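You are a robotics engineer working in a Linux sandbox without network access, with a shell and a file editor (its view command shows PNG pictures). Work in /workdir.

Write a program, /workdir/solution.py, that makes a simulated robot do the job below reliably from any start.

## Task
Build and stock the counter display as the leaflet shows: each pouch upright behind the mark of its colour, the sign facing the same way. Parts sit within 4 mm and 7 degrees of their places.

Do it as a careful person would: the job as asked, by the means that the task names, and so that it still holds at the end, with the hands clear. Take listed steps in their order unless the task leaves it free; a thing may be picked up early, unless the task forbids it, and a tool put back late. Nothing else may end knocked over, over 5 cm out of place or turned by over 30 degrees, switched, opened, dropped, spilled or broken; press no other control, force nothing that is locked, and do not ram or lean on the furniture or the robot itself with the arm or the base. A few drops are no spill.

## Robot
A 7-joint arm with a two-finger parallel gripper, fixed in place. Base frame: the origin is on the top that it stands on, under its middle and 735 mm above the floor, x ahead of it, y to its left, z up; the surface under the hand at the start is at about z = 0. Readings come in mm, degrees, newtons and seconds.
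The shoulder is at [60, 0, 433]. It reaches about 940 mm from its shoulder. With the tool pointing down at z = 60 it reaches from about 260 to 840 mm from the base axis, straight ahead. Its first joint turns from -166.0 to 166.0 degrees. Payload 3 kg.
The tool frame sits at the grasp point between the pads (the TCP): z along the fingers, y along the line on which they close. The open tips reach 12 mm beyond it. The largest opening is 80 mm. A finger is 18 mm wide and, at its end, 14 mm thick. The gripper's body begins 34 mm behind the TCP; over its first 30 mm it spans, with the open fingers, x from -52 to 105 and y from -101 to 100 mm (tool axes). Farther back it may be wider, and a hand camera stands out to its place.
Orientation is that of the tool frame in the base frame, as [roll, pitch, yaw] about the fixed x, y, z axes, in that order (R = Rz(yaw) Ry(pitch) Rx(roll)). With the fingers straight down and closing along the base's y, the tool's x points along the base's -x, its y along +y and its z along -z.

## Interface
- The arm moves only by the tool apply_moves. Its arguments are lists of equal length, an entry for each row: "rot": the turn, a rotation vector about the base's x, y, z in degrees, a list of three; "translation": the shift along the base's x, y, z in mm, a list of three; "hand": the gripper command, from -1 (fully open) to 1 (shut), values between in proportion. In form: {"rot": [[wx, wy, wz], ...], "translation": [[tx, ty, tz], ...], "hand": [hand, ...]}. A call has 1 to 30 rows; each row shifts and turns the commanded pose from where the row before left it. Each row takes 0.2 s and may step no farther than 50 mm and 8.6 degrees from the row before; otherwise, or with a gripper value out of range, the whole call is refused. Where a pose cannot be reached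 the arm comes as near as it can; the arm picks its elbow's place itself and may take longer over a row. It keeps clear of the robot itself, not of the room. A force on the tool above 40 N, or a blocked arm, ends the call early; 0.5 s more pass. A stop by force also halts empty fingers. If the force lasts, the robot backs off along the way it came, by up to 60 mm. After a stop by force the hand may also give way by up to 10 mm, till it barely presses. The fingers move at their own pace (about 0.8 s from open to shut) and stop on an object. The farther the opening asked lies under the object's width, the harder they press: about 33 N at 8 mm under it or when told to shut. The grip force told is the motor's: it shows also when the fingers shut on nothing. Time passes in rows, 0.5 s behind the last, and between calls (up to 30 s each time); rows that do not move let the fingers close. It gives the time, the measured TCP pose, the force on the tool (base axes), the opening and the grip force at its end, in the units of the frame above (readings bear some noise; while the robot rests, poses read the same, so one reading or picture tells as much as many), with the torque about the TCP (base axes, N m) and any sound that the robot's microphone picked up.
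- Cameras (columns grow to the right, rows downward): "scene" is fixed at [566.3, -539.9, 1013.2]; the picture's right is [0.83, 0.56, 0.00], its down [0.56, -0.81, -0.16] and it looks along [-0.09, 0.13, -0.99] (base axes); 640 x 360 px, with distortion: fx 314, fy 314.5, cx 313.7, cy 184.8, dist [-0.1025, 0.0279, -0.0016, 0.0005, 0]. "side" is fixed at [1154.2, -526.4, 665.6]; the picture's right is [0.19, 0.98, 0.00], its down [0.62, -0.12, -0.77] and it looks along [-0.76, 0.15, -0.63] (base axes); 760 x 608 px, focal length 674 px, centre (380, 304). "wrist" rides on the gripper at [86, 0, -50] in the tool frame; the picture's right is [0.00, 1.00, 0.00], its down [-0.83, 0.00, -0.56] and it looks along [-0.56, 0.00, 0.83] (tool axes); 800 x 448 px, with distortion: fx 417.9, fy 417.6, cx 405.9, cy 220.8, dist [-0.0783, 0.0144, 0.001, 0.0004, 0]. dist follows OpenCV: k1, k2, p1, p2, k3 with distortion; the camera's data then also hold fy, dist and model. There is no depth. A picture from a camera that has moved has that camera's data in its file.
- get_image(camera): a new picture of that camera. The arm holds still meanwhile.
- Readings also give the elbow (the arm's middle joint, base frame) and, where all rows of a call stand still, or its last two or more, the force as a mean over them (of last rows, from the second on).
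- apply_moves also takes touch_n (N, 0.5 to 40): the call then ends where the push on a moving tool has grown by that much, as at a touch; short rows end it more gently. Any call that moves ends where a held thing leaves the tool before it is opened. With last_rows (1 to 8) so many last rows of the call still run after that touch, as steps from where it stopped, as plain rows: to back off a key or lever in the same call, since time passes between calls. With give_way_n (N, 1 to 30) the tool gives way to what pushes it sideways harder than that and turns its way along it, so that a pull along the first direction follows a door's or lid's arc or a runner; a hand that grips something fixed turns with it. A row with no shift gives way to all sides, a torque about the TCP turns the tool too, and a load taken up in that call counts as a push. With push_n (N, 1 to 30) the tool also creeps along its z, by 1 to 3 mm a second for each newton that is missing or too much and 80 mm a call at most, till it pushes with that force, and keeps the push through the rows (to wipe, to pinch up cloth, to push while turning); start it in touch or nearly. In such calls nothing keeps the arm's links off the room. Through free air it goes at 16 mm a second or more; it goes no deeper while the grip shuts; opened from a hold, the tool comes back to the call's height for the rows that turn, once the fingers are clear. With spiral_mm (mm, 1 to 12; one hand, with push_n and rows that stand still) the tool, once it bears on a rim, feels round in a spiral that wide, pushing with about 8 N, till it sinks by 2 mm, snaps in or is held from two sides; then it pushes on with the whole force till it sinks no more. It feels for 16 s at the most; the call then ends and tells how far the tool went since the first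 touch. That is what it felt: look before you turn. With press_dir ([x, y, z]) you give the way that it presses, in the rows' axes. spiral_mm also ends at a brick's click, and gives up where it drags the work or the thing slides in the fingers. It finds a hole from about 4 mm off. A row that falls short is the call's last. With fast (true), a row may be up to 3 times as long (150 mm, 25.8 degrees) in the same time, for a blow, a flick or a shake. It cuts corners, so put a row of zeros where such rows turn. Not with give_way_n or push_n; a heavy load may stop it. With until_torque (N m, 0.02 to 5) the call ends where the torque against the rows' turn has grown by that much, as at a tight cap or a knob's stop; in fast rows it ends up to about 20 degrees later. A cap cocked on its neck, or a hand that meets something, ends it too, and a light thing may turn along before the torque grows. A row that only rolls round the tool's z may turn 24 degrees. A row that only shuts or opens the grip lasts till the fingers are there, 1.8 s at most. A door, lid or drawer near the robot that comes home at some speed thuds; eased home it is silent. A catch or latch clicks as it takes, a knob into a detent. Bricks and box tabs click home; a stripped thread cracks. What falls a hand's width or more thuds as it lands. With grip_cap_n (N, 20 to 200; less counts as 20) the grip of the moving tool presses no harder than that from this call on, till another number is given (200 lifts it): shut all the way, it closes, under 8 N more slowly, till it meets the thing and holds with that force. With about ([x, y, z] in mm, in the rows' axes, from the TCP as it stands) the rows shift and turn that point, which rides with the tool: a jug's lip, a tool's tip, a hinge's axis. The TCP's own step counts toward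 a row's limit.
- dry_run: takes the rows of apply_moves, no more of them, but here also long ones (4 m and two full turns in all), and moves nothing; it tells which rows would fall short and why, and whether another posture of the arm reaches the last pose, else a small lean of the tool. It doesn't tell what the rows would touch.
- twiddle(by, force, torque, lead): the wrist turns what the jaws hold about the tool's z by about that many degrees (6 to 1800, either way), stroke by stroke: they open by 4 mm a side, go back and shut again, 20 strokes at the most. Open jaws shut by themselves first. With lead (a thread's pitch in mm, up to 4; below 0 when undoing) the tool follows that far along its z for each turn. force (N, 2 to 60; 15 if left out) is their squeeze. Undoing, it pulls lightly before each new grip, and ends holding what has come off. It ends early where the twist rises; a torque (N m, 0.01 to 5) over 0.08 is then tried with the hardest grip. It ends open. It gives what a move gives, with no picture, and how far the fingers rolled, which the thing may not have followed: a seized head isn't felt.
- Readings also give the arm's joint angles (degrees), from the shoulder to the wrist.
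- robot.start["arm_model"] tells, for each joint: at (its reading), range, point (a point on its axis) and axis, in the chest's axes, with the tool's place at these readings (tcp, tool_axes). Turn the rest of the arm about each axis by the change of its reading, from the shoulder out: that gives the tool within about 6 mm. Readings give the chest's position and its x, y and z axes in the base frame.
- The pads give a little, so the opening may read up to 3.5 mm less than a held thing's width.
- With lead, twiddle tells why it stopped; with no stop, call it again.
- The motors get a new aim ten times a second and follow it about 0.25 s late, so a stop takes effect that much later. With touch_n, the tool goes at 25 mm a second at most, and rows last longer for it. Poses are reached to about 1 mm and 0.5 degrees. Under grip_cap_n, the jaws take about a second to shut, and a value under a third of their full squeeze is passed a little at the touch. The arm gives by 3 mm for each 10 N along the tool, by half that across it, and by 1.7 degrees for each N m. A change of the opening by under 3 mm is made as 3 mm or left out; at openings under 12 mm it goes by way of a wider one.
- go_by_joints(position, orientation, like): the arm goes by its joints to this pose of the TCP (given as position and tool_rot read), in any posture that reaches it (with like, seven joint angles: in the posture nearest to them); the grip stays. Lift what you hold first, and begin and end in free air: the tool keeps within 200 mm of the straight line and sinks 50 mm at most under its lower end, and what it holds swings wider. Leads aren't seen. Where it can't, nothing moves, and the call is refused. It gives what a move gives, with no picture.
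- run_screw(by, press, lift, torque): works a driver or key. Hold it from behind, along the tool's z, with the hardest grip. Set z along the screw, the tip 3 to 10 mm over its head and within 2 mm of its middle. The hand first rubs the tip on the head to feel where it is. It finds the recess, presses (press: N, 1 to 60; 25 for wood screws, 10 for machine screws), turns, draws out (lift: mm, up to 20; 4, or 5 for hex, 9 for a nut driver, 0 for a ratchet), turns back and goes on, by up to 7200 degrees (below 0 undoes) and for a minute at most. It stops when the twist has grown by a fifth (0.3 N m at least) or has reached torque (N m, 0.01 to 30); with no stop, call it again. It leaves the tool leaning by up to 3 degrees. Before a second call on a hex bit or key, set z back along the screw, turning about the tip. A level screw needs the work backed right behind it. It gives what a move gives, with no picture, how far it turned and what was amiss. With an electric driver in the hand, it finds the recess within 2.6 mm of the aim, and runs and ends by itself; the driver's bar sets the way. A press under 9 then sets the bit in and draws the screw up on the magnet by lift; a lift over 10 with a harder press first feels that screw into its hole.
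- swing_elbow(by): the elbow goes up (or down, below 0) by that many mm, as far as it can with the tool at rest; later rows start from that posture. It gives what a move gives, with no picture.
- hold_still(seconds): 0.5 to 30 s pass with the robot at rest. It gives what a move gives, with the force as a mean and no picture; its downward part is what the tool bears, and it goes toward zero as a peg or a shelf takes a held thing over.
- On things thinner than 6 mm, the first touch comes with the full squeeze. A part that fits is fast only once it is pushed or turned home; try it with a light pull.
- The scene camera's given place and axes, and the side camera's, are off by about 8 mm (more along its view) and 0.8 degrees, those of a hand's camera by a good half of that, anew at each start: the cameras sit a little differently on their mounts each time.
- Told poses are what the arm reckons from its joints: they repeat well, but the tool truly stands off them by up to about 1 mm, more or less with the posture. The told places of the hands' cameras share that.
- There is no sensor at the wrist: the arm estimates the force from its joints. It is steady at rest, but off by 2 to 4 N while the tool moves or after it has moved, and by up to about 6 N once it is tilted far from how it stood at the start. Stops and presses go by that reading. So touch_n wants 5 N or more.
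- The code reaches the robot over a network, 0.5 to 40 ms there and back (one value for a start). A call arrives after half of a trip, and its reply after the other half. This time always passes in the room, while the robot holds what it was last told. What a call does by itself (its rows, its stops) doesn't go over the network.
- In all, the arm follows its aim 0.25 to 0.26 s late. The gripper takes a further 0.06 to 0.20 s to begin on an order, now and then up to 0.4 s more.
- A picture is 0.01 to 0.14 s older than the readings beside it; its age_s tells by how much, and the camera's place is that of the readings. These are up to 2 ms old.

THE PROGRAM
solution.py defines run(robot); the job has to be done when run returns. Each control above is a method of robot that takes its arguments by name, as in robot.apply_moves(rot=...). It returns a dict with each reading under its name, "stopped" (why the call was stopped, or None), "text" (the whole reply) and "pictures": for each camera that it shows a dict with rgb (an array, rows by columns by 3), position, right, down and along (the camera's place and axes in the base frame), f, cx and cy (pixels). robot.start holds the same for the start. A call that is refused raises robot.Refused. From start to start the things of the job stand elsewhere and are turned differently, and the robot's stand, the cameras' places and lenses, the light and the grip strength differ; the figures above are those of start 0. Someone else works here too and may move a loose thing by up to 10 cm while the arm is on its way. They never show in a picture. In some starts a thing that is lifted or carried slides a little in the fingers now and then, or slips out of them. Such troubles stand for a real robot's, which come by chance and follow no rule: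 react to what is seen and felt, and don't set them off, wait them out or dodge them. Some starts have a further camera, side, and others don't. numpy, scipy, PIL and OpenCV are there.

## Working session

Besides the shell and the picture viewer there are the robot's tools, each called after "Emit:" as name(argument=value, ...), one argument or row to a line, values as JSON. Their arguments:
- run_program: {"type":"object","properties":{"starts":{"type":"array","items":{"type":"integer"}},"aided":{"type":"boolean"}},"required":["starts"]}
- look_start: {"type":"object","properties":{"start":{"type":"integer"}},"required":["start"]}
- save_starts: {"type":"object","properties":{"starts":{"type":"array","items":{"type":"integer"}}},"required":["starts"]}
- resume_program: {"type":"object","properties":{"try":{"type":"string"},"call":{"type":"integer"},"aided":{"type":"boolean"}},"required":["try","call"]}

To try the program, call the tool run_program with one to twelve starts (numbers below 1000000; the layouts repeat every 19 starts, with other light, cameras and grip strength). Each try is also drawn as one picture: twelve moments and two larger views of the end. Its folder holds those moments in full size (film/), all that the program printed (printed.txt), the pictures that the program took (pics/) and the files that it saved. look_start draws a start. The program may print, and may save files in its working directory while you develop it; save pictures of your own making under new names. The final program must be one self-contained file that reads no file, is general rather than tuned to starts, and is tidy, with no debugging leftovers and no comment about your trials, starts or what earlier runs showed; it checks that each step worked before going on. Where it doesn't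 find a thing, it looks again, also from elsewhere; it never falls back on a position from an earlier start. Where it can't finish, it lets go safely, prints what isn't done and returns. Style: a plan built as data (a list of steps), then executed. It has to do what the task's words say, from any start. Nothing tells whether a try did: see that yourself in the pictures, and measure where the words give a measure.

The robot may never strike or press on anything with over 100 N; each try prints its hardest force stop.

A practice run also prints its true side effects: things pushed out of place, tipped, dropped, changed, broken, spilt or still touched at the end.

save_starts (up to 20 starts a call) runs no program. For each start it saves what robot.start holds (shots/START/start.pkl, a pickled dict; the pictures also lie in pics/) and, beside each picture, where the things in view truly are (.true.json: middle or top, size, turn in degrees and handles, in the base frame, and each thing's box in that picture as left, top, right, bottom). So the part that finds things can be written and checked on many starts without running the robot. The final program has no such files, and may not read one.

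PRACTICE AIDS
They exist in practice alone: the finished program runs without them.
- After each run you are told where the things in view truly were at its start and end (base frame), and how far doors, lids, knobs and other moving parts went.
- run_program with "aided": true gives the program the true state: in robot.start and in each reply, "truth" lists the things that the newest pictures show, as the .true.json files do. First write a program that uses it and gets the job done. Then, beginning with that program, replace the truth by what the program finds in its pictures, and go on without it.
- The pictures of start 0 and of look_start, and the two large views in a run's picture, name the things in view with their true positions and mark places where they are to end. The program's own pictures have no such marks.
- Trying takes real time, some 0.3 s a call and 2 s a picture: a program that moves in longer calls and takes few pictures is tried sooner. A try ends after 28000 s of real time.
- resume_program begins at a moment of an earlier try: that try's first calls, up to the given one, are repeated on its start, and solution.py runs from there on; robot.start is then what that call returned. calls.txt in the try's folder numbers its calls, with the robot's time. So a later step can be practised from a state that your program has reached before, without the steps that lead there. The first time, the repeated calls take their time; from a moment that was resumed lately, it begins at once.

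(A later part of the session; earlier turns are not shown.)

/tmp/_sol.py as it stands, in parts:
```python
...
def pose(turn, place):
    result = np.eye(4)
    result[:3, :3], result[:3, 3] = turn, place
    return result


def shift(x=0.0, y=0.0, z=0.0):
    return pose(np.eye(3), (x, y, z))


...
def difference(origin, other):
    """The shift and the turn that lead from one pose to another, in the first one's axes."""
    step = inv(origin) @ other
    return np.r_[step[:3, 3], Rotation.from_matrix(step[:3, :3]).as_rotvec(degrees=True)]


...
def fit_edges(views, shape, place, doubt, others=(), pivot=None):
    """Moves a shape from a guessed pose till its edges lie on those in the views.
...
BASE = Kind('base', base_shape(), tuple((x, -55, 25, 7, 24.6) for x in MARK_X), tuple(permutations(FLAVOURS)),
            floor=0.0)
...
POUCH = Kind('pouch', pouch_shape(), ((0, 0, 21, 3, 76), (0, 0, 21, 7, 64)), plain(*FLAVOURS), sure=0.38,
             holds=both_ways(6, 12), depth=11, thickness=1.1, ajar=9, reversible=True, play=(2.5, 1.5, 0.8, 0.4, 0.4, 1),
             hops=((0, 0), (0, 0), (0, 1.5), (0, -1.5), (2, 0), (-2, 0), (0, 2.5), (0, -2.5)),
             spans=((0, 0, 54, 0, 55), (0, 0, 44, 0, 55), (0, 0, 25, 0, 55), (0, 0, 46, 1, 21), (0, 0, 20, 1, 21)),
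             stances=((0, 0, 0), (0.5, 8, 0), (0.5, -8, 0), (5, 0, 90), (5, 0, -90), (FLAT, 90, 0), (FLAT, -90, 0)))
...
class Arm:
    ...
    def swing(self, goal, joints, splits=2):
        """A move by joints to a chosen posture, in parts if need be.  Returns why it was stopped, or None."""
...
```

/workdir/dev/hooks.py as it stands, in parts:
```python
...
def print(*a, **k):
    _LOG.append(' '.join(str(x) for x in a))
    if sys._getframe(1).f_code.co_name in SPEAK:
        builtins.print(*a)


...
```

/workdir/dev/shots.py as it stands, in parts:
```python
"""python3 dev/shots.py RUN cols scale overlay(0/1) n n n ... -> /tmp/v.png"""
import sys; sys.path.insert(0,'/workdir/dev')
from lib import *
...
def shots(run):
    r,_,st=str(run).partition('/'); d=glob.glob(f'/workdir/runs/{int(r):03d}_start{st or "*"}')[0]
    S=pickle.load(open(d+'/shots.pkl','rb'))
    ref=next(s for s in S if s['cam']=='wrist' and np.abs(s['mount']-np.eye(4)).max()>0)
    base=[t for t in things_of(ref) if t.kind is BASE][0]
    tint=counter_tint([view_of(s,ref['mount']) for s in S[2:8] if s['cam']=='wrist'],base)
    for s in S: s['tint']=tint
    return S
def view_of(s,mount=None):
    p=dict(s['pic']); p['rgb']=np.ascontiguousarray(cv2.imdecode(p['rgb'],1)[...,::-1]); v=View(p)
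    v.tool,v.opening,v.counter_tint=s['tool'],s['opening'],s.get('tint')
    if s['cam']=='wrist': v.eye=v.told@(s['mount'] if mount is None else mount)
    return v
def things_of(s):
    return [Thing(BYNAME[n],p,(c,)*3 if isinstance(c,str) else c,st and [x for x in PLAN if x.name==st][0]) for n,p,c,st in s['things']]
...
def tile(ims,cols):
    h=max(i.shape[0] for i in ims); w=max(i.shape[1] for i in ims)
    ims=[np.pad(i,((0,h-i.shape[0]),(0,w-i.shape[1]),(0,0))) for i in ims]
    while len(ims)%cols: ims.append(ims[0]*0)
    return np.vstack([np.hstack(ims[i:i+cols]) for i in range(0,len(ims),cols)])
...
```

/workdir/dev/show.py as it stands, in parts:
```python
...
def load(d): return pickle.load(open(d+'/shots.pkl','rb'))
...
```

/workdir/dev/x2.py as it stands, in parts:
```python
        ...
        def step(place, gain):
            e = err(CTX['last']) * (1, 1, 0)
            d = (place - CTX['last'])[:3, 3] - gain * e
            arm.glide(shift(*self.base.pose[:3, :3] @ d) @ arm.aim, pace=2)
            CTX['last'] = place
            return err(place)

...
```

```bash
cd /workdir; sed -n 292,441p runs/038_start105/log.txt | grep -v "EVENT held\|fit fit \[.base.*v\[[0-9]*\] .*xx" | cut -c1-170 | awk '!(/fit fit \[.base/ && c++>14)'
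```

```text
[484] t=997.3 select back left pouch
[484] t=997.3 select back left pouch
    grasp [ 0.    0.   94.14] z [-0.14  0.   -0.99] x [ 0.99 -0.   -0.14] lean 0 cost 3.2 at [ 784.57 -348.51    6.  ] seat [-59.1   8.3  64. ] width 1.1 cpu 0.6
[484] t=997.3 take back left pouch
    fit fit ['pouch'] v[102, 103] d=[-0.11 -1.14 -0.24  0.12  0.01 -0.12] s=0.76 n=69 ends=0.61 w=2
    fit fit ['pouch'] v[104] d=[ 0.03 -1.02  0.06  0.04  0.01  0.02] s=0.44 n=72 ends=0.16 w=1
    fit measure_grip ['pouch'] v[105] d=[ 0.54 -0.31  0.24  0.11 -0.01  0.16] s=0.57 n=44 ends=0.30 w=1
[505] t=1028.5 seat back left pouch
    fit measure_grip ['pouch'] v[106] d=[-0.01  0.55 -0.06  0.07 -0.    0.1 ] s=0.34 n=44 ends=0.00 w=1
    fit measure_grip ['pouch'] v[106] d=[ 0.65  0.51  3.06  0.42 -0.29  0.53] s=0.50 n=42 ends=0.43 w=1
    fit measure_grip ['pouch'] v[106] d=[ 3.06  0.54  0.66  0.16 -3.65  0.43] s=0.61 n=44 ends=0.71 w=1
    fit fit ['base'] v[106] d=[ 0.19  0.23 -0.28 -0.01  0.01 -0.  ] s=0.99 n=84 ends=0.95 w=1
    fit measure_grip ['pouch'] v[107] d=[-0.04 -2.1  -0.11  0.04  0.01 -0.07] s=0.18 n=38 ends=0.00 w=0
    fit measure_grip ['pouch'] v[107] d=[ 0.04  0.47  3.2  -0.01 -2.2   0.01] s=0.31 n=42 ends=0.71 w=1
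    fit measure_grip ['pouch'] v[107] d=[-0.03 -2.11 -1.88  0.31  2.97 -0.04] s=0.24 n=41 ends=0.75 w=0
    fit fit ['base'] v[107] d=[ 0.02  0.1  -0.21  0.05  0.03 -0.06] s=1.00 n=91 ends=0.93 w=1
    fit measure_grip ['pouch'] v[108] d=[0.01 0.43 0.03 0.01 0.   0.07] s=0.25 n=40 ends=0.00 w=0
    fit measure_grip ['pouch'] v[108] d=[ 0.04  0.66  3.54  0.06 -1.9   0.02] s=0.47 n=38 ends=0.60 w=1
    fit measure_grip ['pouch'] v[108] d=[ 0.8   0.63  2.72  0.   -3.49  0.08] s=0.57 n=37 ends=0.80 w=1
    fit fit ['base'] v[108] d=[-0.11 -0.22 -0.26  0.05 -0.07  0.09] s=0.97 n=86 ends=0.50 w=1
[519] t=1051.8 release
[521] t=1054.2 inspect
    fit fit ['base'] v[109, 110] d=[ 0.14 -0.58 -1.21 -0.05 -0.06 -0.04] s=0.83 n=435 ends=0.85 w=2
    fit fit ['base'] v[109] d=[-0.22 -0.07 -0.85 -0.01 -0.01 -0.01] s=0.89 n=264 ends=0.80 w=1
    fit fit ['base'] v[110] d=[ 0.25  0.36 -0.05 -0.02  0.01  0.02] s=0.73 n=186 ends=0.98 w=1
    fit judge ['pouch'] v[109, 110] d=[ 3.09  0.31  0.38  0.08 -0.   -0.64] s=0.93 n=50 ends=0.72 w=2
    fit fit ['base'] v[109, 110, 111, 112, 113] d=[-0.08 -0.11 -1.01 -0.22 -0.09 -0.02] s=0.80 n=955 ends=0.93 w=5
    fit fit ['base'] v[109] d=[-0.05  0.15 -0.89 -0.   -0.02  0.02] s=0.88 n=222 ends=0.81 w=1
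    fit fit ['base'] v[110] d=[ 0.15  1.15  1.18 -0.01 -0.   -0.01] s=0.89 n=185 ends=0.88 w=1
    fit fit ['base'] v[111] d=[-0.29 -0.01 -0.34 -0.02 -0.02  0.  ] s=0.94 n=219 ends=0.96 w=1
    fit fit ['base'] v[112] d=[ 0.31  0.12 -0.48  0.01 -0.01  0.01] s=0.87 n=211 ends=0.96 w=1
    fit fit ['base'] v[113] d=[-0.24 -0.84 -1.18 -0.01  0.   -0.02] s=0.91 n=139 ends=0.93 w=1
    fit judge ['pouch'] v[109, 110, 111, 112, 113] d=[ 0.21  0.34 -0.03  0.47 -0.04 -0.07] s=0.73 n=149 ends=0.51 w=5
Setback: the back left pouch does not sit as it should
[546] t=1085.9 select back left pouch
[546] t=1085.9 select back left pouch
    grasp [ 0.  0. 93.] z [ 0.  0. -1.] x [-1.  0. -0.] lean 0 cost 3.0 at [ 386.01 -482.61   63.28] seat [-59.1   8.3  64. ] width 1.1 cpu 0.6
[546] t=1085.9 take back left pouch
    fit fit ['pouch'] v[114] d=[-0.21  0.97 -0.28 -0.07 -0.09  0.1 ] s=0.32 n=68 ends=0.47 w=1
    fit measure_grip ['pouch'] v[115] d=[ 0.55  1.19  0.26 -0.09 -0.    0.21] s=0.58 n=36 ends=0.62 w=1
[555] t=1096.0 seat back left pouch
    fit measure_grip ['pouch'] v[116] d=[-0.27  2.83 -0.21 -0.03  0.    0.06] s=0.33 n=36 ends=0.40 w=1
    fit measure_grip ['pouch'] v[116] d=[ 0.05  0.78  3.46 -0.15 -1.58  0.12] s=0.39 n=36 ends=0.92 w=1
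    fit measure_grip ['pouch'] v[116] d=[ 3.27  0.6   0.13  0.01 -1.48  0.41] s=0.53 n=38 ends=0.85 w=1
    fit fit ['base'] v[116] d=[-0.02  0.54 -0.23  0.04 -0.06  0.04] s=0.99 n=102 ends=0.95 w=1
    fit measure_grip ['pouch'] v[117] d=[ 1.41  0.97  0.77  0.16  0.03 -0.13] s=0.26 n=38 ends=0.23 w=1
    fit measure_grip ['pouch'] v[117] d=[ 0.12  1.04  3.12 -0.13 -2.58  0.16] s=0.44 n=36 ends=0.92 w=1
    fit measure_grip ['pouch'] v[117] d=[ 0.66  1.04  2.57 -0.12 -3.57  0.19] s=0.44 n=36 ends=0.92 w=1
    fit fit ['base'] v[117] d=[ 0.26  0.2  -0.18 -0.05 -0.06  0.  ] s=1.00 n=101 ends=0.93 w=1
  [569] apply_moves t=1121.3 p=[385.5, -479.2, 156.8] F=[-0.3, 2.4, 0.1] o=1.1 j=[-55, 31, -1, 120, 0, 29, -131] stop=stopped in row 1: the force on the tool changed by a
    fit measure_grip ['pouch'] v[118] d=[-0.05  2.81 -0.07 -0.08  0.01  0.11] s=0.35 n=23 ends=0.44 w=1
    fit measure_grip ['pouch'] v[118] d=[-0.   -0.11  6.32 -0.14 -0.6  -0.04] s=0.32 n=38 ends=0.33 w=1
    fit measure_grip ['pouch'] v[118] d=[ 0.28 -0.1   5.66 -0.11 -5.95 -0.05] s=0.32 n=38 ends=0.42 w=1
    fit fit ['base'] v[118] d=[-0.1   0.04 -0.09 -0.09 -0.14  0.03] s=0.98 n=182 ends=0.98 w=1
[571] t=1122.4 release
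[573] t=1124.8 inspect
    fit judge ['pouch'] v[119, 120] d=[-4.34 -0.16  0.19 -0.13 -0.02 -0.69] s=0.96 n=49 ends=0.78 w=2
    fit judge ['pouch'] v[119, 120, 121, 122, 123] d=[ 0.09 -0.26 -0.07 -0.57  0.16 -0.05] s=0.75 n=149 ends=0.51 w=5
Setback: the back left pouch does not sit as it should
[598] t=1156.5 select back left pouch
[598] t=1156.5 select back left pouch
    grasp [ 0.    0.   97.64] z [ 0.14 -0.   -0.99] x [ 0.99 -0.    0.14] lean 0 cost 3.1 at [ 385.   -483.89   63.21] seat [-59.1   8.3  64. ] width 1.1 cpu 0.6
[598] t=1156.5 take back left pouch
    fit fit ['pouch'] v[124] d=[ 0.26 -1.28 -0.27  0.14  0.14 -0.03] s=0.39 n=67 ends=0.51 w=1
    fit measure_grip ['pouch'] v[125] d=[ 0.04  1.1   0.01 -0.05 -0.04  0.05] s=0.44 n=34 ends=0.77 w=1
[607] t=1166.3 seat back left pouch
    fit measure_grip ['pouch'] v[126] d=[ 1.64  0.61  0.85  0.09  0.12 -0.11] s=0.32 n=38 ends=0.31 w=1
    fit measure_grip ['pouch'] v[126] d=[ 0.39  0.78  4.33 -0.03 -1.07  0.04] s=0.53 n=38 ends=0.92 w=1
    fit measure_grip ['pouch'] v[126] d=[ 1.55  0.79  2.88 -0.06 -1.97  0.04] s=0.50 n=38 ends=0.92 w=1
    fit measure_grip ['pouch'] v[127] d=[-0.02  0.5   0.13  0.03 -0.01  0.04] s=0.32 n=38 ends=0.23 w=1
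    fit measure_grip ['pouch'] v[127] d=[ 0.37  0.6   4.51 -0.08 -1.31  0.05] s=0.55 n=38 ends=0.92 w=1
    fit measure_grip ['pouch'] v[127] d=[ 1.77  0.57  2.71 -0.17 -2.29  0.04] s=0.53 n=38 ends=0.92 w=1
    fit measure_grip ['pouch'] v[128] d=[-0.18  3.19 -0.12 -0.11 -0.    0.09] s=0.35 n=26 ends=0.23 w=1
    fit measure_grip ['pouch'] v[128] d=[ 0.11  0.93  4.46 -0.21 -1.95  0.1 ] s=0.55 n=38 ends=0.92 w=1
    fit measure_grip ['pouch'] v[128] d=[ 0.9   0.93  3.41 -0.15 -2.49  0.14] s=0.55 n=38 ends=0.92 w=1
[625] t=1194.5 release
[627] t=1197.5 inspect
    fit judge ['pouch'] v[129, 130] d=[ 3.57  0.51 -0.08  0.1  -0.07 -0.47] s=0.84 n=52 ends=0.76 w=2
    fit judge ['pouch'] v[129, 130, 131, 132, 133] d=[-0.03  0.15 -0.21  0.38 -0.12 -0.12] s=0.77 n=150 ends=0.75 w=5
Setback: the back left pouch does not sit as it should
[652] t=1229.6 select back left pouch
[652] t=1229.6 select back left pouch
    grasp [ 6.    0.   94.92] z [ 0.26  0.   -0.97] x [-0.97  0.   -0.26] lean 0 cost 5.2 at [ 387.37 -483.22   62.69] seat [-59.1   8.3  64. ] width 1.1 cpu 1.5
[652] t=1229.6 take back left pouch
    fit fit ['pouch'] v[134] d=[-0.13  1.56 -0.2  -0.07 -0.13 -0.3 ] s=0.46 n=69 ends=0.70 w=1
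    fit measure_grip ['pouch'] v[135] d=[-0.57  1.12 -0.54 -0.26  0.01  0.2 ] s=0.58 n=48 ends=0.60 w=1
[662] t=1242.0 seat back left pouch
    fit measure_grip ['pouch'] v[136] d=[ 0.01  1.48 -0.13  0.15  0.02  0.36] s=0.49 n=47 ends=0.50 w=1
    fit fit ['side'] v[136] d=[-2.17  0.18  0.04 -0.05 -0.02  0.33] s=0.94 n=137 ends=0.93 w=1
    fit fit ['side'] v[136] d=[ 0.  0.  0.  0. -0. -0.] s=0.00 n=0 ends=0.00 w=0
    fit fit ['step block'] v[136] d=[ 0.   -0.86 -0.01  0.02 -0.    0.29] s=0.74 n=2 ends=0.00 w=0
    fit fit ['rail'] v[136] d=[-0.53  1.62 -0.02 -0.02  0.02  0.28] s=0.99 n=26 ends=0.88 w=1
    fit fit ['rail'] v[136] d=[ 0.14 -1.67 -0.01  0.03 -0.01  0.19] s=1.00 n=18 ends=0.00 w=1
    fit fit ['rail'] v[136] d=[-0.01  1.44 -0.03 -0.02  0.01  0.29] s=0.87 n=15 ends=0.00 w=1
    fit measure_grip ['pouch'] v[137] d=[-0.01  1.33 -0.14  0.27 -0.04  0.25] s=0.52 n=50 ends=0.40 w=1
    fit measure_grip ['pouch'] v[138] d=[-0.56  0.93 -0.34  0.12  0.09  0.21] s=0.29 n=41 ends=0.57 w=1
    fit measure_grip ['pouch'] v[138] d=[-0.07  0.92 -0.78 -0.22  2.1   0.03] s=0.31 n=42 ends=0.00 w=1
    fit measure_grip ['pouch'] v[138] d=[-0.02  0.92 -0.89 -0.13  2.13  0.03] s=0.31 n=42 ends=0.00 w=1
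    fit fit ['side'] v[138] d=[ 0.45 -0.4  -0.    0.13  0.16 -0.14] s=0.99 n=46 ends=0.96 w=1
    fit fit ['side'] v[138] d=[0. 0. 0. 0. 0. 0.] s=0.00 n=0 ends=0.00 w=0
    fit fit ['step block'] v[138] d=[ 0.  0. -0. -0.  0. -0.] s=0.00 n=0 ends=0.00 w=0
    fit fit ['rail'] v[138] d=[ 0.23  0.05 -0.54  0.31  0.12 -0.09] s=1.00 n=70 ends=0.26 w=1
    fit fit ['rail'] v[138] d=[-0.21  0.51 -0.35  0.02 -0.02 -0.2 ] s=1.00 n=43 ends=0.67 w=1
    fit fit ['rail'] v[138] d=[-0.   -0.89 -0.31  0.04 -0.03 -0.25] s=0.95 n=44 ends=0.00 w=1
[677] t=1263.0 release
[679] t=1266.3 inspect
    fit judge ['pouch'] v[139, 140] d=[-0.05  1.33  0.36  0.08  0.06 -0.77] s=0.84 n=52 ends=0.50 w=2
```

```bash
cd /workdir; cat src/30_arm.py
```

```text
# ---------------------------------------------------------------- the arm

class Trouble(Exception):
    """Something went otherwise than planned; the step is begun anew."""


class Kinematics:
    """The arm's chain, for choosing postures with the elbow up and the joints off their stops."""

    def __init__(self, start):
        model = start['arm_model']
        axes, origin = np.array(start['chest axes'], float).T, np.array(start['chest position'], float)
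        self.at = np.array(model['at'], float)
        self.low, self.high = np.array(model['range'], float).T
        self.points = np.array(model['point']) @ axes.T + origin
        self.axes = np.array([unit(axes @ axis) for axis in model['axis']])
        self.tool = pose(axes @ np.array(model['tool_axes']).T, axes @ model['tcp'] + origin)
        self.shoulder = self.points[0]

    def bearing(self, places):
        away = np.asarray(places)[..., :2] - self.shoulder[:2]
        return np.degrees(np.arctan2(away[..., 1], away[..., 0]))

    def forward(self, joints):
        """Tool poses, and each joint's point and axis, for rows of joint angles."""
        chain = np.tile(np.eye(4), (len(joints), 1, 1))
        points, axes = [], []
        for point, axis, angle in zip(self.points, self.axes, np.radians(joints - self.at).T):
            points.append(chain[:, :3, :3] @ point + chain[:, :3, 3])
            axes.append(chain[:, :3, :3] @ axis)
            twist = np.zeros((4, 4))
            twist[:3, :3], twist[:3, 3] = np.cross(np.eye(3), axis), np.cross(point, axis)
            chain = chain @ (np.eye(4) + np.multiply.outer(np.sin(angle), twist)
                             + np.multiply.outer(1 - np.cos(angle), twist @ twist))
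        return chain @ self.tool, np.stack(points, 1), np.stack(axes, 1)

    def solve(self, poses, seeds=None):
        """Joint angles for each tool pose, and how strained each posture is (inf if out of reach)."""
        poses = np.asarray(poses)
        if seeds is not None:
            return self.descend(poses, np.array(seeds, float))
        bearing = self.bearing(poses[:, :3, 3])
        heading = np.degrees(np.arctan2(poses[:, 1, 1], poses[:, 0, 1])) - 90
        middle = (self.low[6] + self.high[6]) / 2
        seeds = np.tile([0., 25, 0, 115, 0, 40, 0], (len(poses), 1))
        seeds[:, 0], seeds[:, 6] = bearing, middle + wrap(bearing - heading - middle)
        joints, strain = self.descend(poses, seeds.copy())
        hard = np.flatnonzero((strain > 5) & (joints[:, 3] > 100))
        for swing in (-30, 30) if len(hard) else ():
            other, other_strain = self.descend(poses[hard], seeds[hard] + [-swing, 0, swing, 0, 0, 0, 0])
            better = other_strain < strain[hard]
            joints[hard[better]], strain[hard[better]] = other[better], other_strain[better]
        return joints, strain

    def descend(self, poses, joints):
        upright = np.array([0, 0, 1, 0, 0, 0, 0])
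        margin = np.array([12, 12, 12, 6, 12, 8, 14])
        for count in range(28):
            tools, points, axes = self.forward(joints)
            turn = Rotation.from_matrix(poses[:, :3, :3] @ tools[:, :3, :3].transpose(0, 2, 1)).as_rotvec()
            error = np.hstack([poses[:, :3, 3] - tools[:, :3, 3], 300 * turn])
            jacobian = np.radians(np.concatenate([np.cross(axes, tools[:, None, :3, 3] - points), 300 * axes], 2))
            over = joints - np.clip(joints, self.low + margin, self.high - margin)
            ease = 0.01 if count < 23 else 0.0
            damping = 0.02 + ease * (60 * (over != 0) + upright)
            normal = jacobian @ jacobian.transpose(0, 2, 1) + damping[:, :, None] * np.eye(7)
            pull = (jacobian @ error[:, :, None])[:, :, 0] - ease * (60 * over + upright * joints)
            step = np.linalg.solve(normal, pull[:, :, None])[:, :, 0]
            joints += step * np.minimum(1, 20 / (np.abs(step).max(1, keepdims=True) + 1e-9))
        slack = np.minimum(joints - self.low, self.high - joints)
        out = np.radians(self.bearing(poses[:, :3, 3]))
        elbow = points[:, 3] - self.shoulder
        aside = np.abs(elbow[:, 1] * np.cos(out) - elbow[:, 0] * np.sin(out))
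        behind = np.maximum(0, -elbow[:, 0] * np.cos(out) - elbow[:, 1] * np.sin(out))
        strain = (aside / 80) ** 2 + (behind / 70) ** 2 + (np.maximum(0, 55 - joints[:, 3]) / 10) ** 2
        strain += (np.maximum(0, np.abs(joints[:, 4]) - 55) / 30) ** 2
        strain += 6 * (np.maximum(0, 1 - slack / (2 * margin)) ** 2).sum(1)
        reached = (np.linalg.norm(error, axis=1) < 0.5) & (slack.min(1) > 1.5) & (joints[:, 3] > 32)
        natural = (aside < 160) & (behind < 130) & (np.abs(joints[:, 4]) < 115)
        return joints, np.where(reached & natural, strain, np.inf)


def between(start, end, share):
    turn = Rotation.from_matrix(end[:3, :3] @ start[:3, :3].T).as_rotvec() * share
    return pose(Rotation.from_rotvec(turn).as_matrix() @ start[:3, :3], start[:3, 3] + share * (end - start)[:3, 3])


def gap(start, end):
    """The distance and the angle between two poses."""
    step = difference(start, end)
    return np.linalg.norm(step[:3]), np.linalg.norm(step[3:])


class Arm:
    """The robot's controls, with the commanded pose (aim) and the measured one (tool) kept up to date."""

    def __init__(self, robot):
        self.robot = robot
        self.kinematics = Kinematics(robot.start)
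        self.note(robot.start)
        self.aim = self.tool
        self.asked_opening = min(self.opening, 80.0)
        self.told_mount = inv(self.tool) @ View(robot.start['pictures']['wrist']).told
        self.mount = np.eye(4)
        self.counter_tint = None

    def note(self, reading):
        self.reading = reading
        self.tool = pose(Rotation.from_euler('xyz', reading['tool_rot'], degrees=True).as_matrix(), reading['position'])
        self.joints = np.array(reading['joint angles'], float)
        self.opening = reading['opening']
        stopped = reading['stopped'] or ('a pose is out of reach' if 'out of reach' in reading['text'] else None)
        if stopped:
            self.aim = self.tool
        return stopped

    def arrival(self):
        """None if the tool has come to its aim."""
        length, angle = gap(self.aim, self.tool)
        return None if length < 6 and angle < 4 else 'the arm fell short'

    def glide(self, *goals, pace=30.0, **options):
        """Straight moves through the goals at pace mm a row.  Returns why they were stopped, or None."""
        rows = []
        for goal in goals:
            length, angle = gap(self.aim, goal)
            count = max(1, math.ceil(length / pace), math.ceil(angle / min(8.0, pace / 2)))
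            turn = Rotation.from_matrix(goal[:3, :3] @ self.aim[:3, :3].T).as_rotvec(degrees=True)
            rows += [((turn / count).tolist(), ((goal - self.aim)[:3, 3] / count).tolist())] * count
            self.aim = goal
        for first in range(0, len(rows), 30):
            turns, shifts = map(list, zip(*rows[first:first + 30]))
            hand = [1 - self.asked_opening / 40] * len(turns)
            stopped = self.note(self.robot.apply_moves(rot=turns, translation=shifts, hand=hand, **options))
            if stopped:
                return stopped
        return self.arrival()

    def swing(self, goal, joints, splits=2):
        """A move by joints to a chosen posture, in parts if need be.  Returns why it was stopped, or None."""
        angles = Rotation.from_matrix(goal[:3, :3]).as_euler('xyz', degrees=True)
        try:
            reading = self.robot.go_by_joints(position=goal[:3, 3].tolist(), orientation=angles.tolist(),
                                              like=joints.tolist())
        except self.robot.Refused as refusal:
            halfway = (self.joints + joints) / 2
            via = self.kinematics.forward(halfway[None])[0][0]
            via[2, 3] = max(via[2, 3], min(self.aim[2, 3], goal[2, 3]))
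            if not splits:
                return str(refusal)
            return self.swing(via, halfway, splits - 1) or self.swing(goal, joints, splits - 1)
        self.aim = goal
        return self.note(reading) or self.arrival()

    def trim(self, goal, lead=(0, 0, 0), keen=(0, 0, 0)):
        """Brings a point in the tool's frame to its place at the goal, most exactly in the direction keen.

        The joints move in small jerks, so that may take some tries; they stick too much for a finer turn.
        It gives up where something holds the tool back.
        """
        for _ in range(12):
            miss = apply(goal, lead) - apply(self.tool, lead)
            if gap(self.tool, goal)[1] > 0.6:
                stopped = self.glide(goal @ inv(self.tool) @ self.aim)
            elif np.linalg.norm(miss * (1, 1, 0.6)) > 0.7 or abs(miss @ keen) > 0.2:
                stopped = self.glide(shift(*0.6 * miss) @ self.aim)
            else:
                return
            if stopped or gap(self.aim, self.tool)[0] > 3.5:
                return

    def grip(self, opening):
        self.asked_opening = float(opening)
        return self.glide(self.aim)

    def rest(self, seconds=0.5):
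        self.note(self.robot.hold_still(seconds=seconds))

    def look(self):
        """A picture from the hand camera, taken at rest."""
        self.rest()
        view = View(self.robot.get_image(camera='wrist')['pictures']['wrist'])
        view.eye = view.told @ self.mount
        view.tool, view.opening, view.counter_tint = self.tool, self.opening, self.counter_tint
        return view

    def overview(self):
        return View(self.robot.get_image(camera='scene')['pictures']['scene'])
```

```bash
cd /workdir; ls runs | tr '\n' ' ' | cut -c1-3000; du -sh runs; free -m; python3 dev/shots.py 38/105 3 0.8 1 115 116 117 125 126 135
```

```text
002_start1 003_start2 004_start14 005_start1 006_start4 007_start4 008_start0 008_start4 009_start4 010_start4 011_start1 011_start2 011_start3 011_start4 012_start4 012_start5 012_start6 012_start7 012_start8 012_start9 013_start8 014_start7 014_start8 015_start10 015_start11 015_start12 015_start13 015_start14 015_start7 015_start8 015_start9 016_start0 016_start1 016_start11 016_start15 016_start16 016_start17 016_start18 016_start2 016_start3 016_start4 016_start5 016_start6 017_start0 017_start13 017_start17 017_start4 017_start5 017_start9 018_start0 018_start5 019_start13 019_start5 020_start17 020_start18 020_start7 020_start8 021_start0 021_start2 021_start3 021_start4 021_start6 021_start9 022_start18 022_start6 023_start2 023_start6 024_start2 024_start6 025_start2 025_start6 026_start11 026_start14 026_start2 026_start6 027_start15 027_start17 027_start18 027_start26 027_start7 027_start8 028_start15 029_start0 030_start15 030_start3 030_start7 030_start8 031_start7 032_start0 032_start1 032_start2 032_start4 033_start0 033_start11 033_start13 033_start16 033_start3 033_start5 033_start6 033_start9 034_start11 035_start11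 035_start32 035_start37 035_start45 036_start1 036_start10 036_start2 036_start4 037_start101 037_start102 037_start103 037_start104 038_start105 038_start106 038_start107 038_start108 038_start109 038_start110 038_start111 038_start112 038_start113 
11G	runs
               total        used        free      shared  buff/cache   available
Mem:            3984         380        3419          13         429        3604
Swap:              0           0           0
```

View /tmp/v.png

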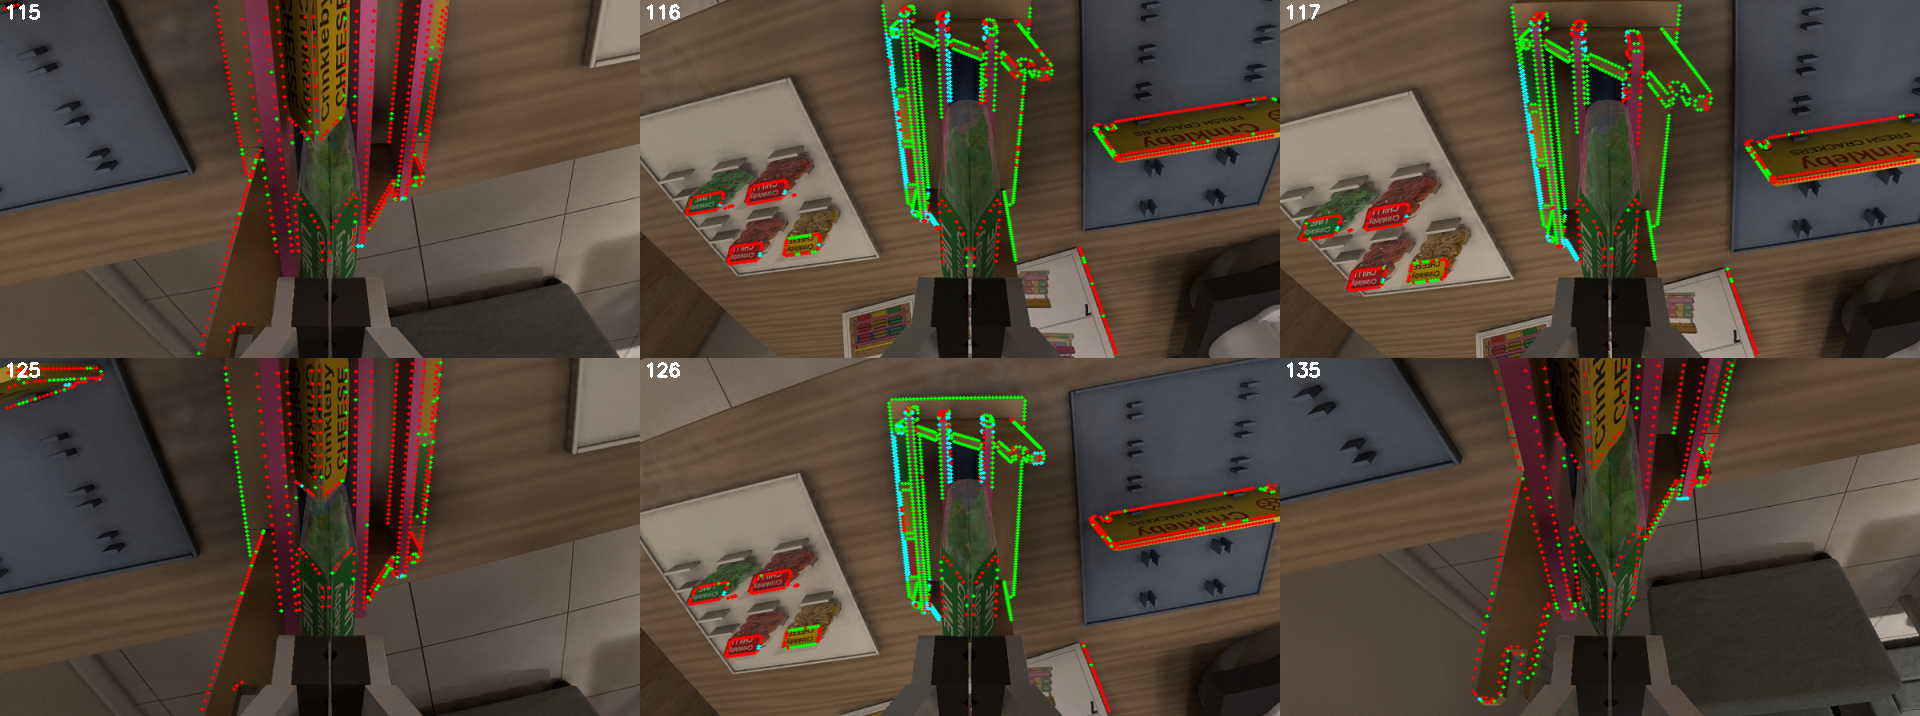

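```bash
cd /workdir; df -h /workdir | tail -1; cat > dev/swing.py <<'E'
import sys,os; sys.path.insert(0,'/workdir/dev')
from shots import *
D=[]
for d in sorted(glob.glob('/workdir/runs/0*')):
    n=int(os.path.basename(d)[:3])
    if n<26 or not os.path.exists(d+'/shots.pkl'): continue
    try: S=pickle.load(open(d+'/shots.pkl','rb'))
    except Exception: continue
    i=0
    while i<len(S):
        s=S[i]
        if s['held'] and s['held'][0]=='pouch' and s['stack'][-1]=='take':
            j=i+1
            while j<len(S) and S[j]['held']: j+=1
            sights=[k for k in range(i+1,j) if S[k]['stack'][-1]=='sight']
            after=next((k for k in range(j,len(S)) if 'inspect' not in S[k]['stack']),None)
            if len(sights)>=3 and after and j<len(S) and 'inspect' in S[j]['stack']:
                last=S[sights[-1]]; was=last['tool']@inv(last['held'][1])
                near=lambda T:min((t for t in things_of(T) if t.kind is POUCH and t.step),key=lambda t:np.linalg.norm(t.pose[:3,3]-was[:3,3]),default=None)
                p=near(S[after]); b=lambda T:[t for t in things_of(T) if t.kind is BASE][0].pose
                if p is not None and np.linalg.norm(p.pose[:3,3]-was[:3,3])<20:
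                    rel=inv(b(S[after]))@p.pose; err=(rel[:3,3]-p.step.seat)
                    toolx=(inv(b(last))@last['tool'])[:3,0]
                    tr=[t for t in (S[j]['truth'] or []) if 'pouch' in t['name'] and 'tray' not in t['name'] and np.linalg.norm(np.subtract(t['centre'],p.middle))<12]
                    D.append(dict(run=os.path.basename(d),shots=[{k:v for k,v in S[m].items() if k!='truth'} for m in [i]+sights],nums=[i]+sights,err=err,sign=np.sign(toolx[0]),step=p.step.name,terr=tr and (b(S[after])[:3,:3].T@(tr[0]['centre']-p.middle))))
            i=j
        else: i+=1
pickle.dump(D,open('/tmp/swing.pkl','wb')); print(len(D))
E
python3 dev/swing.py
cat > dev/swing2.py <<'E'
import sys,os; sys.path.insert(0,'/workdir/dev')
from shots import *
D=pickle.load(open('/tmp/swing.pkl','rb')); R=[]
for c in D:
    taken=c['shots'][0]['held'][1]; row=[]
    for s in c['shots'][:3]:
        v=view_of(s); piv=taken@shift(z=4)
        f=fit_edges([v],POUCH.shape,v.tool@inv(taken),(0.3,1.2,0.3,0.4,3,0.4),[],piv)
        d=difference(v.tool@inv(taken)@piv,f.pose@piv); row+=[d[4],f.support]
    R.append([c['err'][0]*c['sign'],*row,np.degrees(np.arcsin(taken[0,2]))])
    print(c['run'],c['nums'][0],c['step'][:12].ljust(12),np.round(R[-1],1))
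R=np.array(R); pickle.dump(R,open('/tmp/R.pkl','wb'))
print(np.corrcoef(R[:,0],[R[:,1],R[:,3],R[:,5],R[:,5]-R[:,1]])[0], R[:,0].mean(), R[:,0].std())
E
python3 dev/swing2.py > /tmp/o.txt; tail -50 /tmp/o.txt
```

```text
/dev/vda        252G   12G   70G  15% /
0Traceback (most recent call last):
  File "/workdir/dev/swing2.py", line 13, in <module>
    print(np.corrcoef(R[:,0],[R[:,1],R[:,3],R[:,5],R[:,5]-R[:,1]])[0], R[:,0].mean(), R[:,0].std())
                      ~^^^^^
IndexError: too many indices for array: array is 1-dimensional, but 2 were indexed
```

```bash
cd /workdir; python3 dev/shots.py 38/105 3 0.8 | sed -n 103,116p
```

```text
Traceback (most recent call last):
  File "/workdir/dev/shots.py", line 38, in <module>
    cv2.imwrite('/tmp/v.png',tile(ims,cols))
                             ~~~~^^^^^^^^^^
  File "/workdir/dev/shots.py", line 23, in tile
    h=max(i.shape[0] for i in ims); w=max(i.shape[1] for i in ims)
ValueError: max() iterable argument is empty
```

```bash
cd /workdir; python3 dev/shots.py 38/105 3 0.8 1 | sed -n 103,114p
```

```text
102 489 wrist ['take', 'look_at', '<lambda>'] None
103 494 wrist ['take', 'look_at', '<lambda>'] None
104 499 wrist ['fetch', 'take', '<lambda>'] None
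105 505 wrist ['fetch', 'take', '<lambda>'] pouch
106 509 wrist ['seat', 'sight', '<lambda>'] pouch
107 512 wrist ['seat', 'sight', '<lambda>'] pouch
108 519 wrist ['seat', 'sight', '<lambda>'] pouch
109 526 wrist ['inspect', 'look_at', '<lambda>'] None
110 531 wrist ['inspect', 'look_at', '<lambda>'] None
111 536 wrist ['inspect', 'look_at', '<lambda>'] None
112 541 wrist ['inspect', 'look_at', '<lambda>'] None
113 546 wrist ['inspect', 'look_at', '<lambda>'] None
```

```bash
cd /workdir; sed -i "s/s\['stack'\]\[-1\]=='take'/'take' in s['stack']/; s/S\[k\]\['stack'\]\[-1\]=='sight'/'sight' in S[k]['stack']/" dev/swing.py; python3 dev/swing.py; python3 dev/swing2.py > /tmp/o.txt; tail -56 /tmp/o.txt
```

```text
185
037_start103 83 back left po [-0.7 -0.4  0.6 -2.5  0.5 -0.3  0.3 -0. ]
037_start103 92 back right p [ 0.5 -0.4  0.3  0.1  0.4 -0.7  0.4 -0. ]
037_start103 101 front middle [-0.4  0.4  0.6  1.2  0.7 -0.2  0.6 -8. ]
037_start103 110 front left p [ 0.6 -0.5  0.6 -1.9  0.6 -1.7  0.4 -0. ]
037_start103 119 front right  [ 0.8 -1.8  0.5  0.2  0.6  0.4  0.6  0. ]
037_start104 78 back middle  [  0.6   0.6   0.6  -1.    0.6  -2.3   0.5 -22. ]
037_start104 87 back left po [-0.2 -1.4  0.6 -4.5  0.4 -4.4  0.4 15. ]
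037_start104 96 back right p [-0.1 -0.6  0.5 -2.9  0.6 -1.1  0.7 -0. ]
037_start104 105 front middle [-0.9  0.2  0.5  0.4  0.6 -1.3  0.8 -0. ]
037_start104 114 front left p [0.5 1.2 0.5 1.2 0.5 1.2 0.4 0. ]
037_start104 123 front right  [-0.8 -1.4  0.6 -0.8  0.7 -1.3  0.7 -0. ]
038_start105 96 back middle  [  1.9   0.8   0.7   2.2   0.7   2.    0.6 -22. ]
038_start105 105 back left po [ 3.4  0.3  0.5 -0.4  0.3  1.   0.2 -8. ]
038_start105 115 back left po [5.  0.1 0.5 0.3 0.2 0.2 0.2 0. ]
038_start105 125 back left po [ 3.9 -0.4  0.4  0.3  0.3  0.4  0.3  8. ]
038_start105 135 back left po [-0.7  0.7  0.6  0.5  0.6  0.1  0.5 15. ]
038_start105 144 back right p [ 2.4 -0.7  0.5 -0.7  0.3 -0.7  0.3 -0. ]
038_start105 153 front middle [ 3.6  0.5  0.4  0.4  0.4  0.6  0.4 -0. ]
038_start105 163 front middle [ 3.1 -0.1  0.4 -1.1  0.5  0.   0.5  0. ]
038_start105 172 front left p [-0.4  0.2  0.5  0.1  0.7  0.2  0.6 -0. ]
038_start105 181 front right  [-1.3 -0.3  0.5 -0.7  0.7 -0.   0.6 -0. ]
038_start106 74 back middle  [-3.   0.2  0.5 -2.6  0.4 -2.1  0.5 -8. ]
038_start106 84 back middle  [ 1.3 -0.2  0.7 -0.9  0.7 -1.6  0.6  8. ]
038_start106 93 back left po [-1.3 -1.1  0.6  1.6  0.7  0.7  0.7  8. ]
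038_start106 114 back right p [ 0.2 -1.3  0.5  0.8  0.5  0.8  0.6  8. ]
038_start106 123 front middle [ -2.3  -1.8   0.7  -5.    0.4  -4.5   0.4 -15. ]
038_start106 132 front left p [-0.2 -1.3  0.7  0.1  0.7 -0.8  0.7 -8. ]
038_start106 141 front right  [-0.4  1.1  0.5 -0.5  0.6 -0.8  0.7 15. ]
038_start107 85 back middle  [ 0.9 -1.5  0.6 -0.5  0.6 -0.3  0.5 15. ]
038_start107 94 back left po [ 2.4 -1.4  0.4  0.3  0.2 -0.5  0.2  0. ]
038_start107 103 back right p [0.8 1.1 0.4 0.5 0.4 0.1 0.2 0. ]
038_start107 112 front middle [ 1.8 -0.8  0.6 -0.5  0.3 -0.1  0.3  0. ]
038_start107 121 front left p [1.5 0.3 0.6 0.1 0.3 0.1 0.1 0. ]
038_start107 130 front right  [ 1.8 -0.9  0.6  0.9  0.4  1.8  0.5  0. ]
038_start108 75 back middle  [  0.5   2.    0.8   1.8   0.7   1.6   0.7 -22. ]
038_start108 84 back left po [  0.2  -0.9   0.7  -2.2   0.6  -2.3   0.4 -15. ]
038_start108 93 back right p [ 0.5 -0.7  0.5 -2.5  0.6 -2.5  0.6 -0. ]
038_start108 102 front middle [-0.7 -1.8  0.6 -1.2  0.6 -0.8  0.7 -0. ]
038_start108 111 front left p [ 0.1 -0.3  0.8 -2.   0.7 -2.7  0.4  0. ]
038_start108 120 front right  [ 0.8 -0.9  0.5 -0.4  0.6 -1.6  0.6 -0. ]
038_start112 78 back middle  [ 2.4 -3.5  0.7 -0.2  0.7 -0.1  0.6 15. ]
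038_start112 87 back left po [  0.1  -0.2   0.6  -0.5   0.4  -1.7   0.5 -15. ]
038_start112 96 back right p [  2.7  -0.6   0.6  -0.    0.2   0.4   0.3 -15. ]
038_start112 142 back right p [ 1.1 -0.2  0.6 -2.3  0.6 -1.8  0.6  8. ]
038_start112 151 front middle [ 2.7  0.9  0.6  1.   0.5 -0.2  0.4  0. ]
038_start112 161 front middle [ 0.   0.1  0.5 -0.4  0.4 -0.9  0.4 -0. ]
038_start112 170 front left p [-0.2 -0.3  0.6  0.   0.5  0.3  0.3  0. ]
038_start112 179 front right  [-3.9 -1.1  0.6  0.1  0.3  0.6  0.3 -0. ]
038_start112 189 front right  [-1.   0.5  0.5  0.5  0.8  0.5  0.6  8. ]
038_start113 84 back middle  [ 1.4 -0.6  0.6 -1.3  0.8 -2.4  0.7 22. ]
038_start113 93 back left po [ 1.5 -1.6  0.8 -0.6  0.4 -1.5  0.3  8. ]
038_start113 102 back right p [ 2.7 -1.2  0.6  0.6  0.4  0.1  0.4  0. ]
038_start113 111 front middle [ 2.   0.1  0.5 -0.2  0.3 -0.8  0.5  0. ]
038_start113 120 front left p [ 0.6 -2.5  0.7  0.5  0.6 -0.   0.6  0. ]
038_start113 129 front right  [ 1.5  1.5  0.5 -0.6  0.4 -0.1  0.3  0. ]
[1.   0.1  0.2  0.22 0.15] 0.2999672744875223 1.4860163576736911
```

```bash
cd /workdir; cat > dev/swing2.py <<'E'
import sys,os; sys.path.insert(0,'/workdir/dev')
from shots import *
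D=pickle.load(open('/tmp/swing.pkl','rb')); R=[]
for c in D:
    taken=c['shots'][0]['held'][1]; row=[]
    for s in c['shots'][:3]:
        v=view_of(s); piv=taken@shift(z=4)
        f=fit_edges([v],POUCH.shape,v.tool@inv(taken),(3,1.2,0.3,0.4,0.4,0.4),[],piv)
        d=difference(v.tool@inv(taken)@piv,f.pose@piv); row+=[d[0],f.support]
    R.append([c['err'][0]*c['sign'],*row,np.degrees(np.arcsin(taken[0,2]))])
    print(c['run'],c['nums'][0],c['step'][:12].ljust(12),np.round(R[-1],1),c['terr'] if len(c['terr']) else '')
R=np.array(R); pickle.dump(R,open('/tmp/R.pkl','wb'))
print(np.corrcoef(R[:,0],[R[:,1],R[:,3],R[:,5],R[:,5]+R[:,3],R[:,5]-R[:,1]])[0], R[:,0].mean(), R[:,0].std())
import matplotlib; 
E
sed -i '$d' dev/swing2.py; python3 dev/swing2.py > /tmp/o.txt; tail -46 /tmp/o.txt
```

```text
037_start104 123 front right  [-0.8  0.9  0.6  1.4  0.8  1.9  0.8 -0. ] 
038_start105 96 back middle  [  1.9   1.5   0.7   1.8   0.6   2.2   0.7 -22. ] 
038_start105 105 back left po [ 3.4  2.2  0.6  4.1  0.4  3.6  0.2 -8. ] 
038_start105 115 back left po [5.  0.8 0.5 3.4 0.3 2.9 0.4 0. ] 
038_start105 125 back left po [ 3.9 -0.   0.4  3.3  0.4  3.5  0.5  8. ] 
038_start105 135 back left po [-0.7 -1.1  0.6 -0.4  0.7 -0.6  0.6 15. ] 
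038_start105 144 back right p [ 2.4  1.2  0.6  7.   0.4  6.7  0.4 -0. ] 
038_start105 153 front middle [ 3.6  1.3  0.6  2.9  0.6  3.2  0.4 -0. ] 
038_start105 163 front middle [ 3.1  1.2  0.4 -0.6  0.4  8.1  0.8  0. ] 
038_start105 172 front left p [-0.4  1.2  0.7 -0.3  0.7 -0.3  0.7 -0. ] 
038_start105 181 front right  [-1.3  1.1  0.5  0.6  0.6  0.   0.6 -0. ] 
038_start106 74 back middle  [-3.  -0.1  0.6 -1.2  0.6 -1.4  0.6 -8. ] 
038_start106 84 back middle  [1.3 0.5 0.8 0.3 0.7 0.  0.7 8. ] 
038_start106 93 back left po [-1.3  0.7  0.6 -1.4  0.7 -1.1  0.8  8. ] 
038_start106 114 back right p [ 0.2 -0.2  0.5  0.6  0.6  0.7  0.6  8. ] 
038_start106 123 front middle [ -2.3  -0.6   0.8  -1.9   0.7  -2.    0.7 -15. ] 
038_start106 132 front left p [-0.2  0.1  0.7 -0.1  0.7  0.1  0.7 -8. ] 
038_start106 141 front right  [-0.4  0.7  0.6  0.1  0.5 -0.1  0.6 15. ] 
038_start107 85 back middle  [ 0.9  1.4  0.7  2.7  0.7  2.5  0.7 15. ] 
038_start107 94 back left po [2.4 2.1 0.8 3.1 0.4 2.3 0.3 0. ] 
038_start107 103 back right p [0.8 1.9 0.6 2.5 0.6 2.5 0.4 0. ] 
038_start107 112 front middle [1.8 0.8 0.5 6.5 0.5 6.1 0.4 0. ] 
038_start107 121 front left p [1.5 0.5 0.7 2.2 0.5 1.8 0.4 0. ] 
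038_start107 130 front right  [1.8 1.6 0.6 2.8 0.6 3.2 0.6 0. ] 
038_start108 75 back middle  [  0.5   0.6   0.7   1.8   0.8   1.4   0.7 -22. ] 
038_start108 84 back left po [  0.2   0.4   0.7   0.9   0.6   0.8   0.4 -15. ] 
038_start108 93 back right p [ 0.5  0.3  0.5  0.8  0.5  0.7  0.7 -0. ] 
038_start108 102 front middle [-0.7  0.9  0.7  0.3  0.7  0.2  0.7 -0. ] 
038_start108 111 front left p [0.1 0.6 0.7 0.8 0.6 0.9 0.3 0. ] 
038_start108 120 front right  [ 0.8  0.1  0.5  0.6  0.5  0.6  0.5 -0. ] 
038_start112 78 back middle  [ 2.4  2.1  0.6  3.8  0.7  2.8  0.6 15. ] 
038_start112 87 back left po [  0.1   0.3   0.6   0.1   0.4  -0.3   0.4 -15. ] 
038_start112 96 back right p [  2.7   0.1   0.5   3.5   0.6   3.5   0.6 -15. ] 
038_start112 142 back right p [ 1.1 -0.4  0.6  1.1  0.6  0.7  0.6  8. ] 
038_start112 151 front middle [2.7 0.5 0.6 3.5 0.6 3.4 0.6 0. ] 
038_start112 161 front middle [ 0.   1.3  0.7  1.5  0.6  0.8  0.5 -0. ] 
038_start112 170 front left p [-0.2  0.9  0.6  0.8  0.5 -1.9  0.2  0. ] 
038_start112 179 front right  [-3.9  0.2  0.6 -2.6  0.6 -3.1  0.6 -0. ] 
038_start112 189 front right  [-1.  -0.3  0.5  0.3  0.8  0.5  0.6  8. ] 
038_start113 84 back middle  [ 1.4 -1.2  0.5  0.5  0.6 -0.3  0.8 22. ] 
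038_start113 93 back left po [1.5 0.1 0.8 1.1 0.4 0.9 0.3 8. ] 
038_start113 102 back right p [2.7 0.3 0.6 2.3 0.7 1.7 0.7 0. ] 
038_start113 111 front middle [2.  1.4 0.8 2.2 0.6 1.6 0.8 0. ] 
038_start113 120 front left p [ 0.6 -0.9  0.7  0.5  0.6  0.2  0.6  0. ] 
038_start113 129 front right  [1.5 0.6 0.6 2.  0.6 1.9 0.7 0. ] 
[1.   0.12 0.64 0.64 0.67 0.62] 0.2999672744875223 1.4860163576736911
```

```bash
cd /workdir; cat > /tmp/c.py <<'E'
import sys; sys.path.insert(0,'/workdir/dev')
from shots import *
S=shots('38/105'); ims=[]
for n in (105,106,107,108,115,116,117,118,172,173,174,175):
    v=view_of(S[n]); im=cv2.resize(np.ascontiguousarray(v.rgb[90:380,345:475,::-1]),None,fx=2.4,fy=2.4,interpolation=cv2.INTER_CUBIC)
    im=np.clip(im*1.5,0,255).astype(np.uint8)
    for y in range(0,700,60): cv2.line(im,(0,y),(60,y),(255,255,255),1); cv2.line(im,(252,y),(312,y),(255,255,255),1)
    cv2.putText(im,str(n),(4,18),0,.6,(255,255,0),2); ims.append(im)
cv2.imwrite('/tmp/v.png',tile([ims[i] for i in (0,1,2,4,5,6)],6))
E
python3 /tmp/c.py; grep -n "def pouch_shape" -A16 src/10_geometry.py
```

```text
163:def pouch_shape():
164-    """The film is clear, so only the two labels give edges."""
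165-    body = box((-27.5, 27.5), (-10.5, 10.5), (0, 56))
166-    roof = np.vstack([box((-27.5, 27.5), (-10.5, 10.5), (56,)), box((-27.5, 27.5), (-0.4, 0.4), (80,))])
167-    fin = box((-27.5, 27.5), (-0.4, 0.4), (80, 92))
168-    end = [(22.3, 1, 81.3), (22.3, 4.9, 71.4), (22.3, 9.9, 61.5)]
169-    label = [(-22.3, 1, 81.3)] + end + [(-x, y, z) for x, y, z in end[:0:-1]]
170-    return Shape([body, roof, fin], outline(label) + outline(apply(spin(z=180), label)), labelled=True)
171-
172-
173-def base_shape():
174-    inner, outer, end, front, back, top = SIDE_X - 3.4, SIDE_X + 3.4, 53.5, -11.9, 27.9, 24
175-    solids = [box((-inner, inner), (-66, front), (0, top)), box((-inner, inner), (back, 66), (0, top)),
176-              box((-inner, inner), (front - 1, back + 1), (0, 16))]
177-    edges = outline([(-118, -66, top), (118, -66, top), (118, 66, top), (-118, 66, top)])
178-    edges += [((-inner, y, z), (inner, y, z)) for y in (front, back) for z in (16, top)]
179-    for s in (-1, 1):
```

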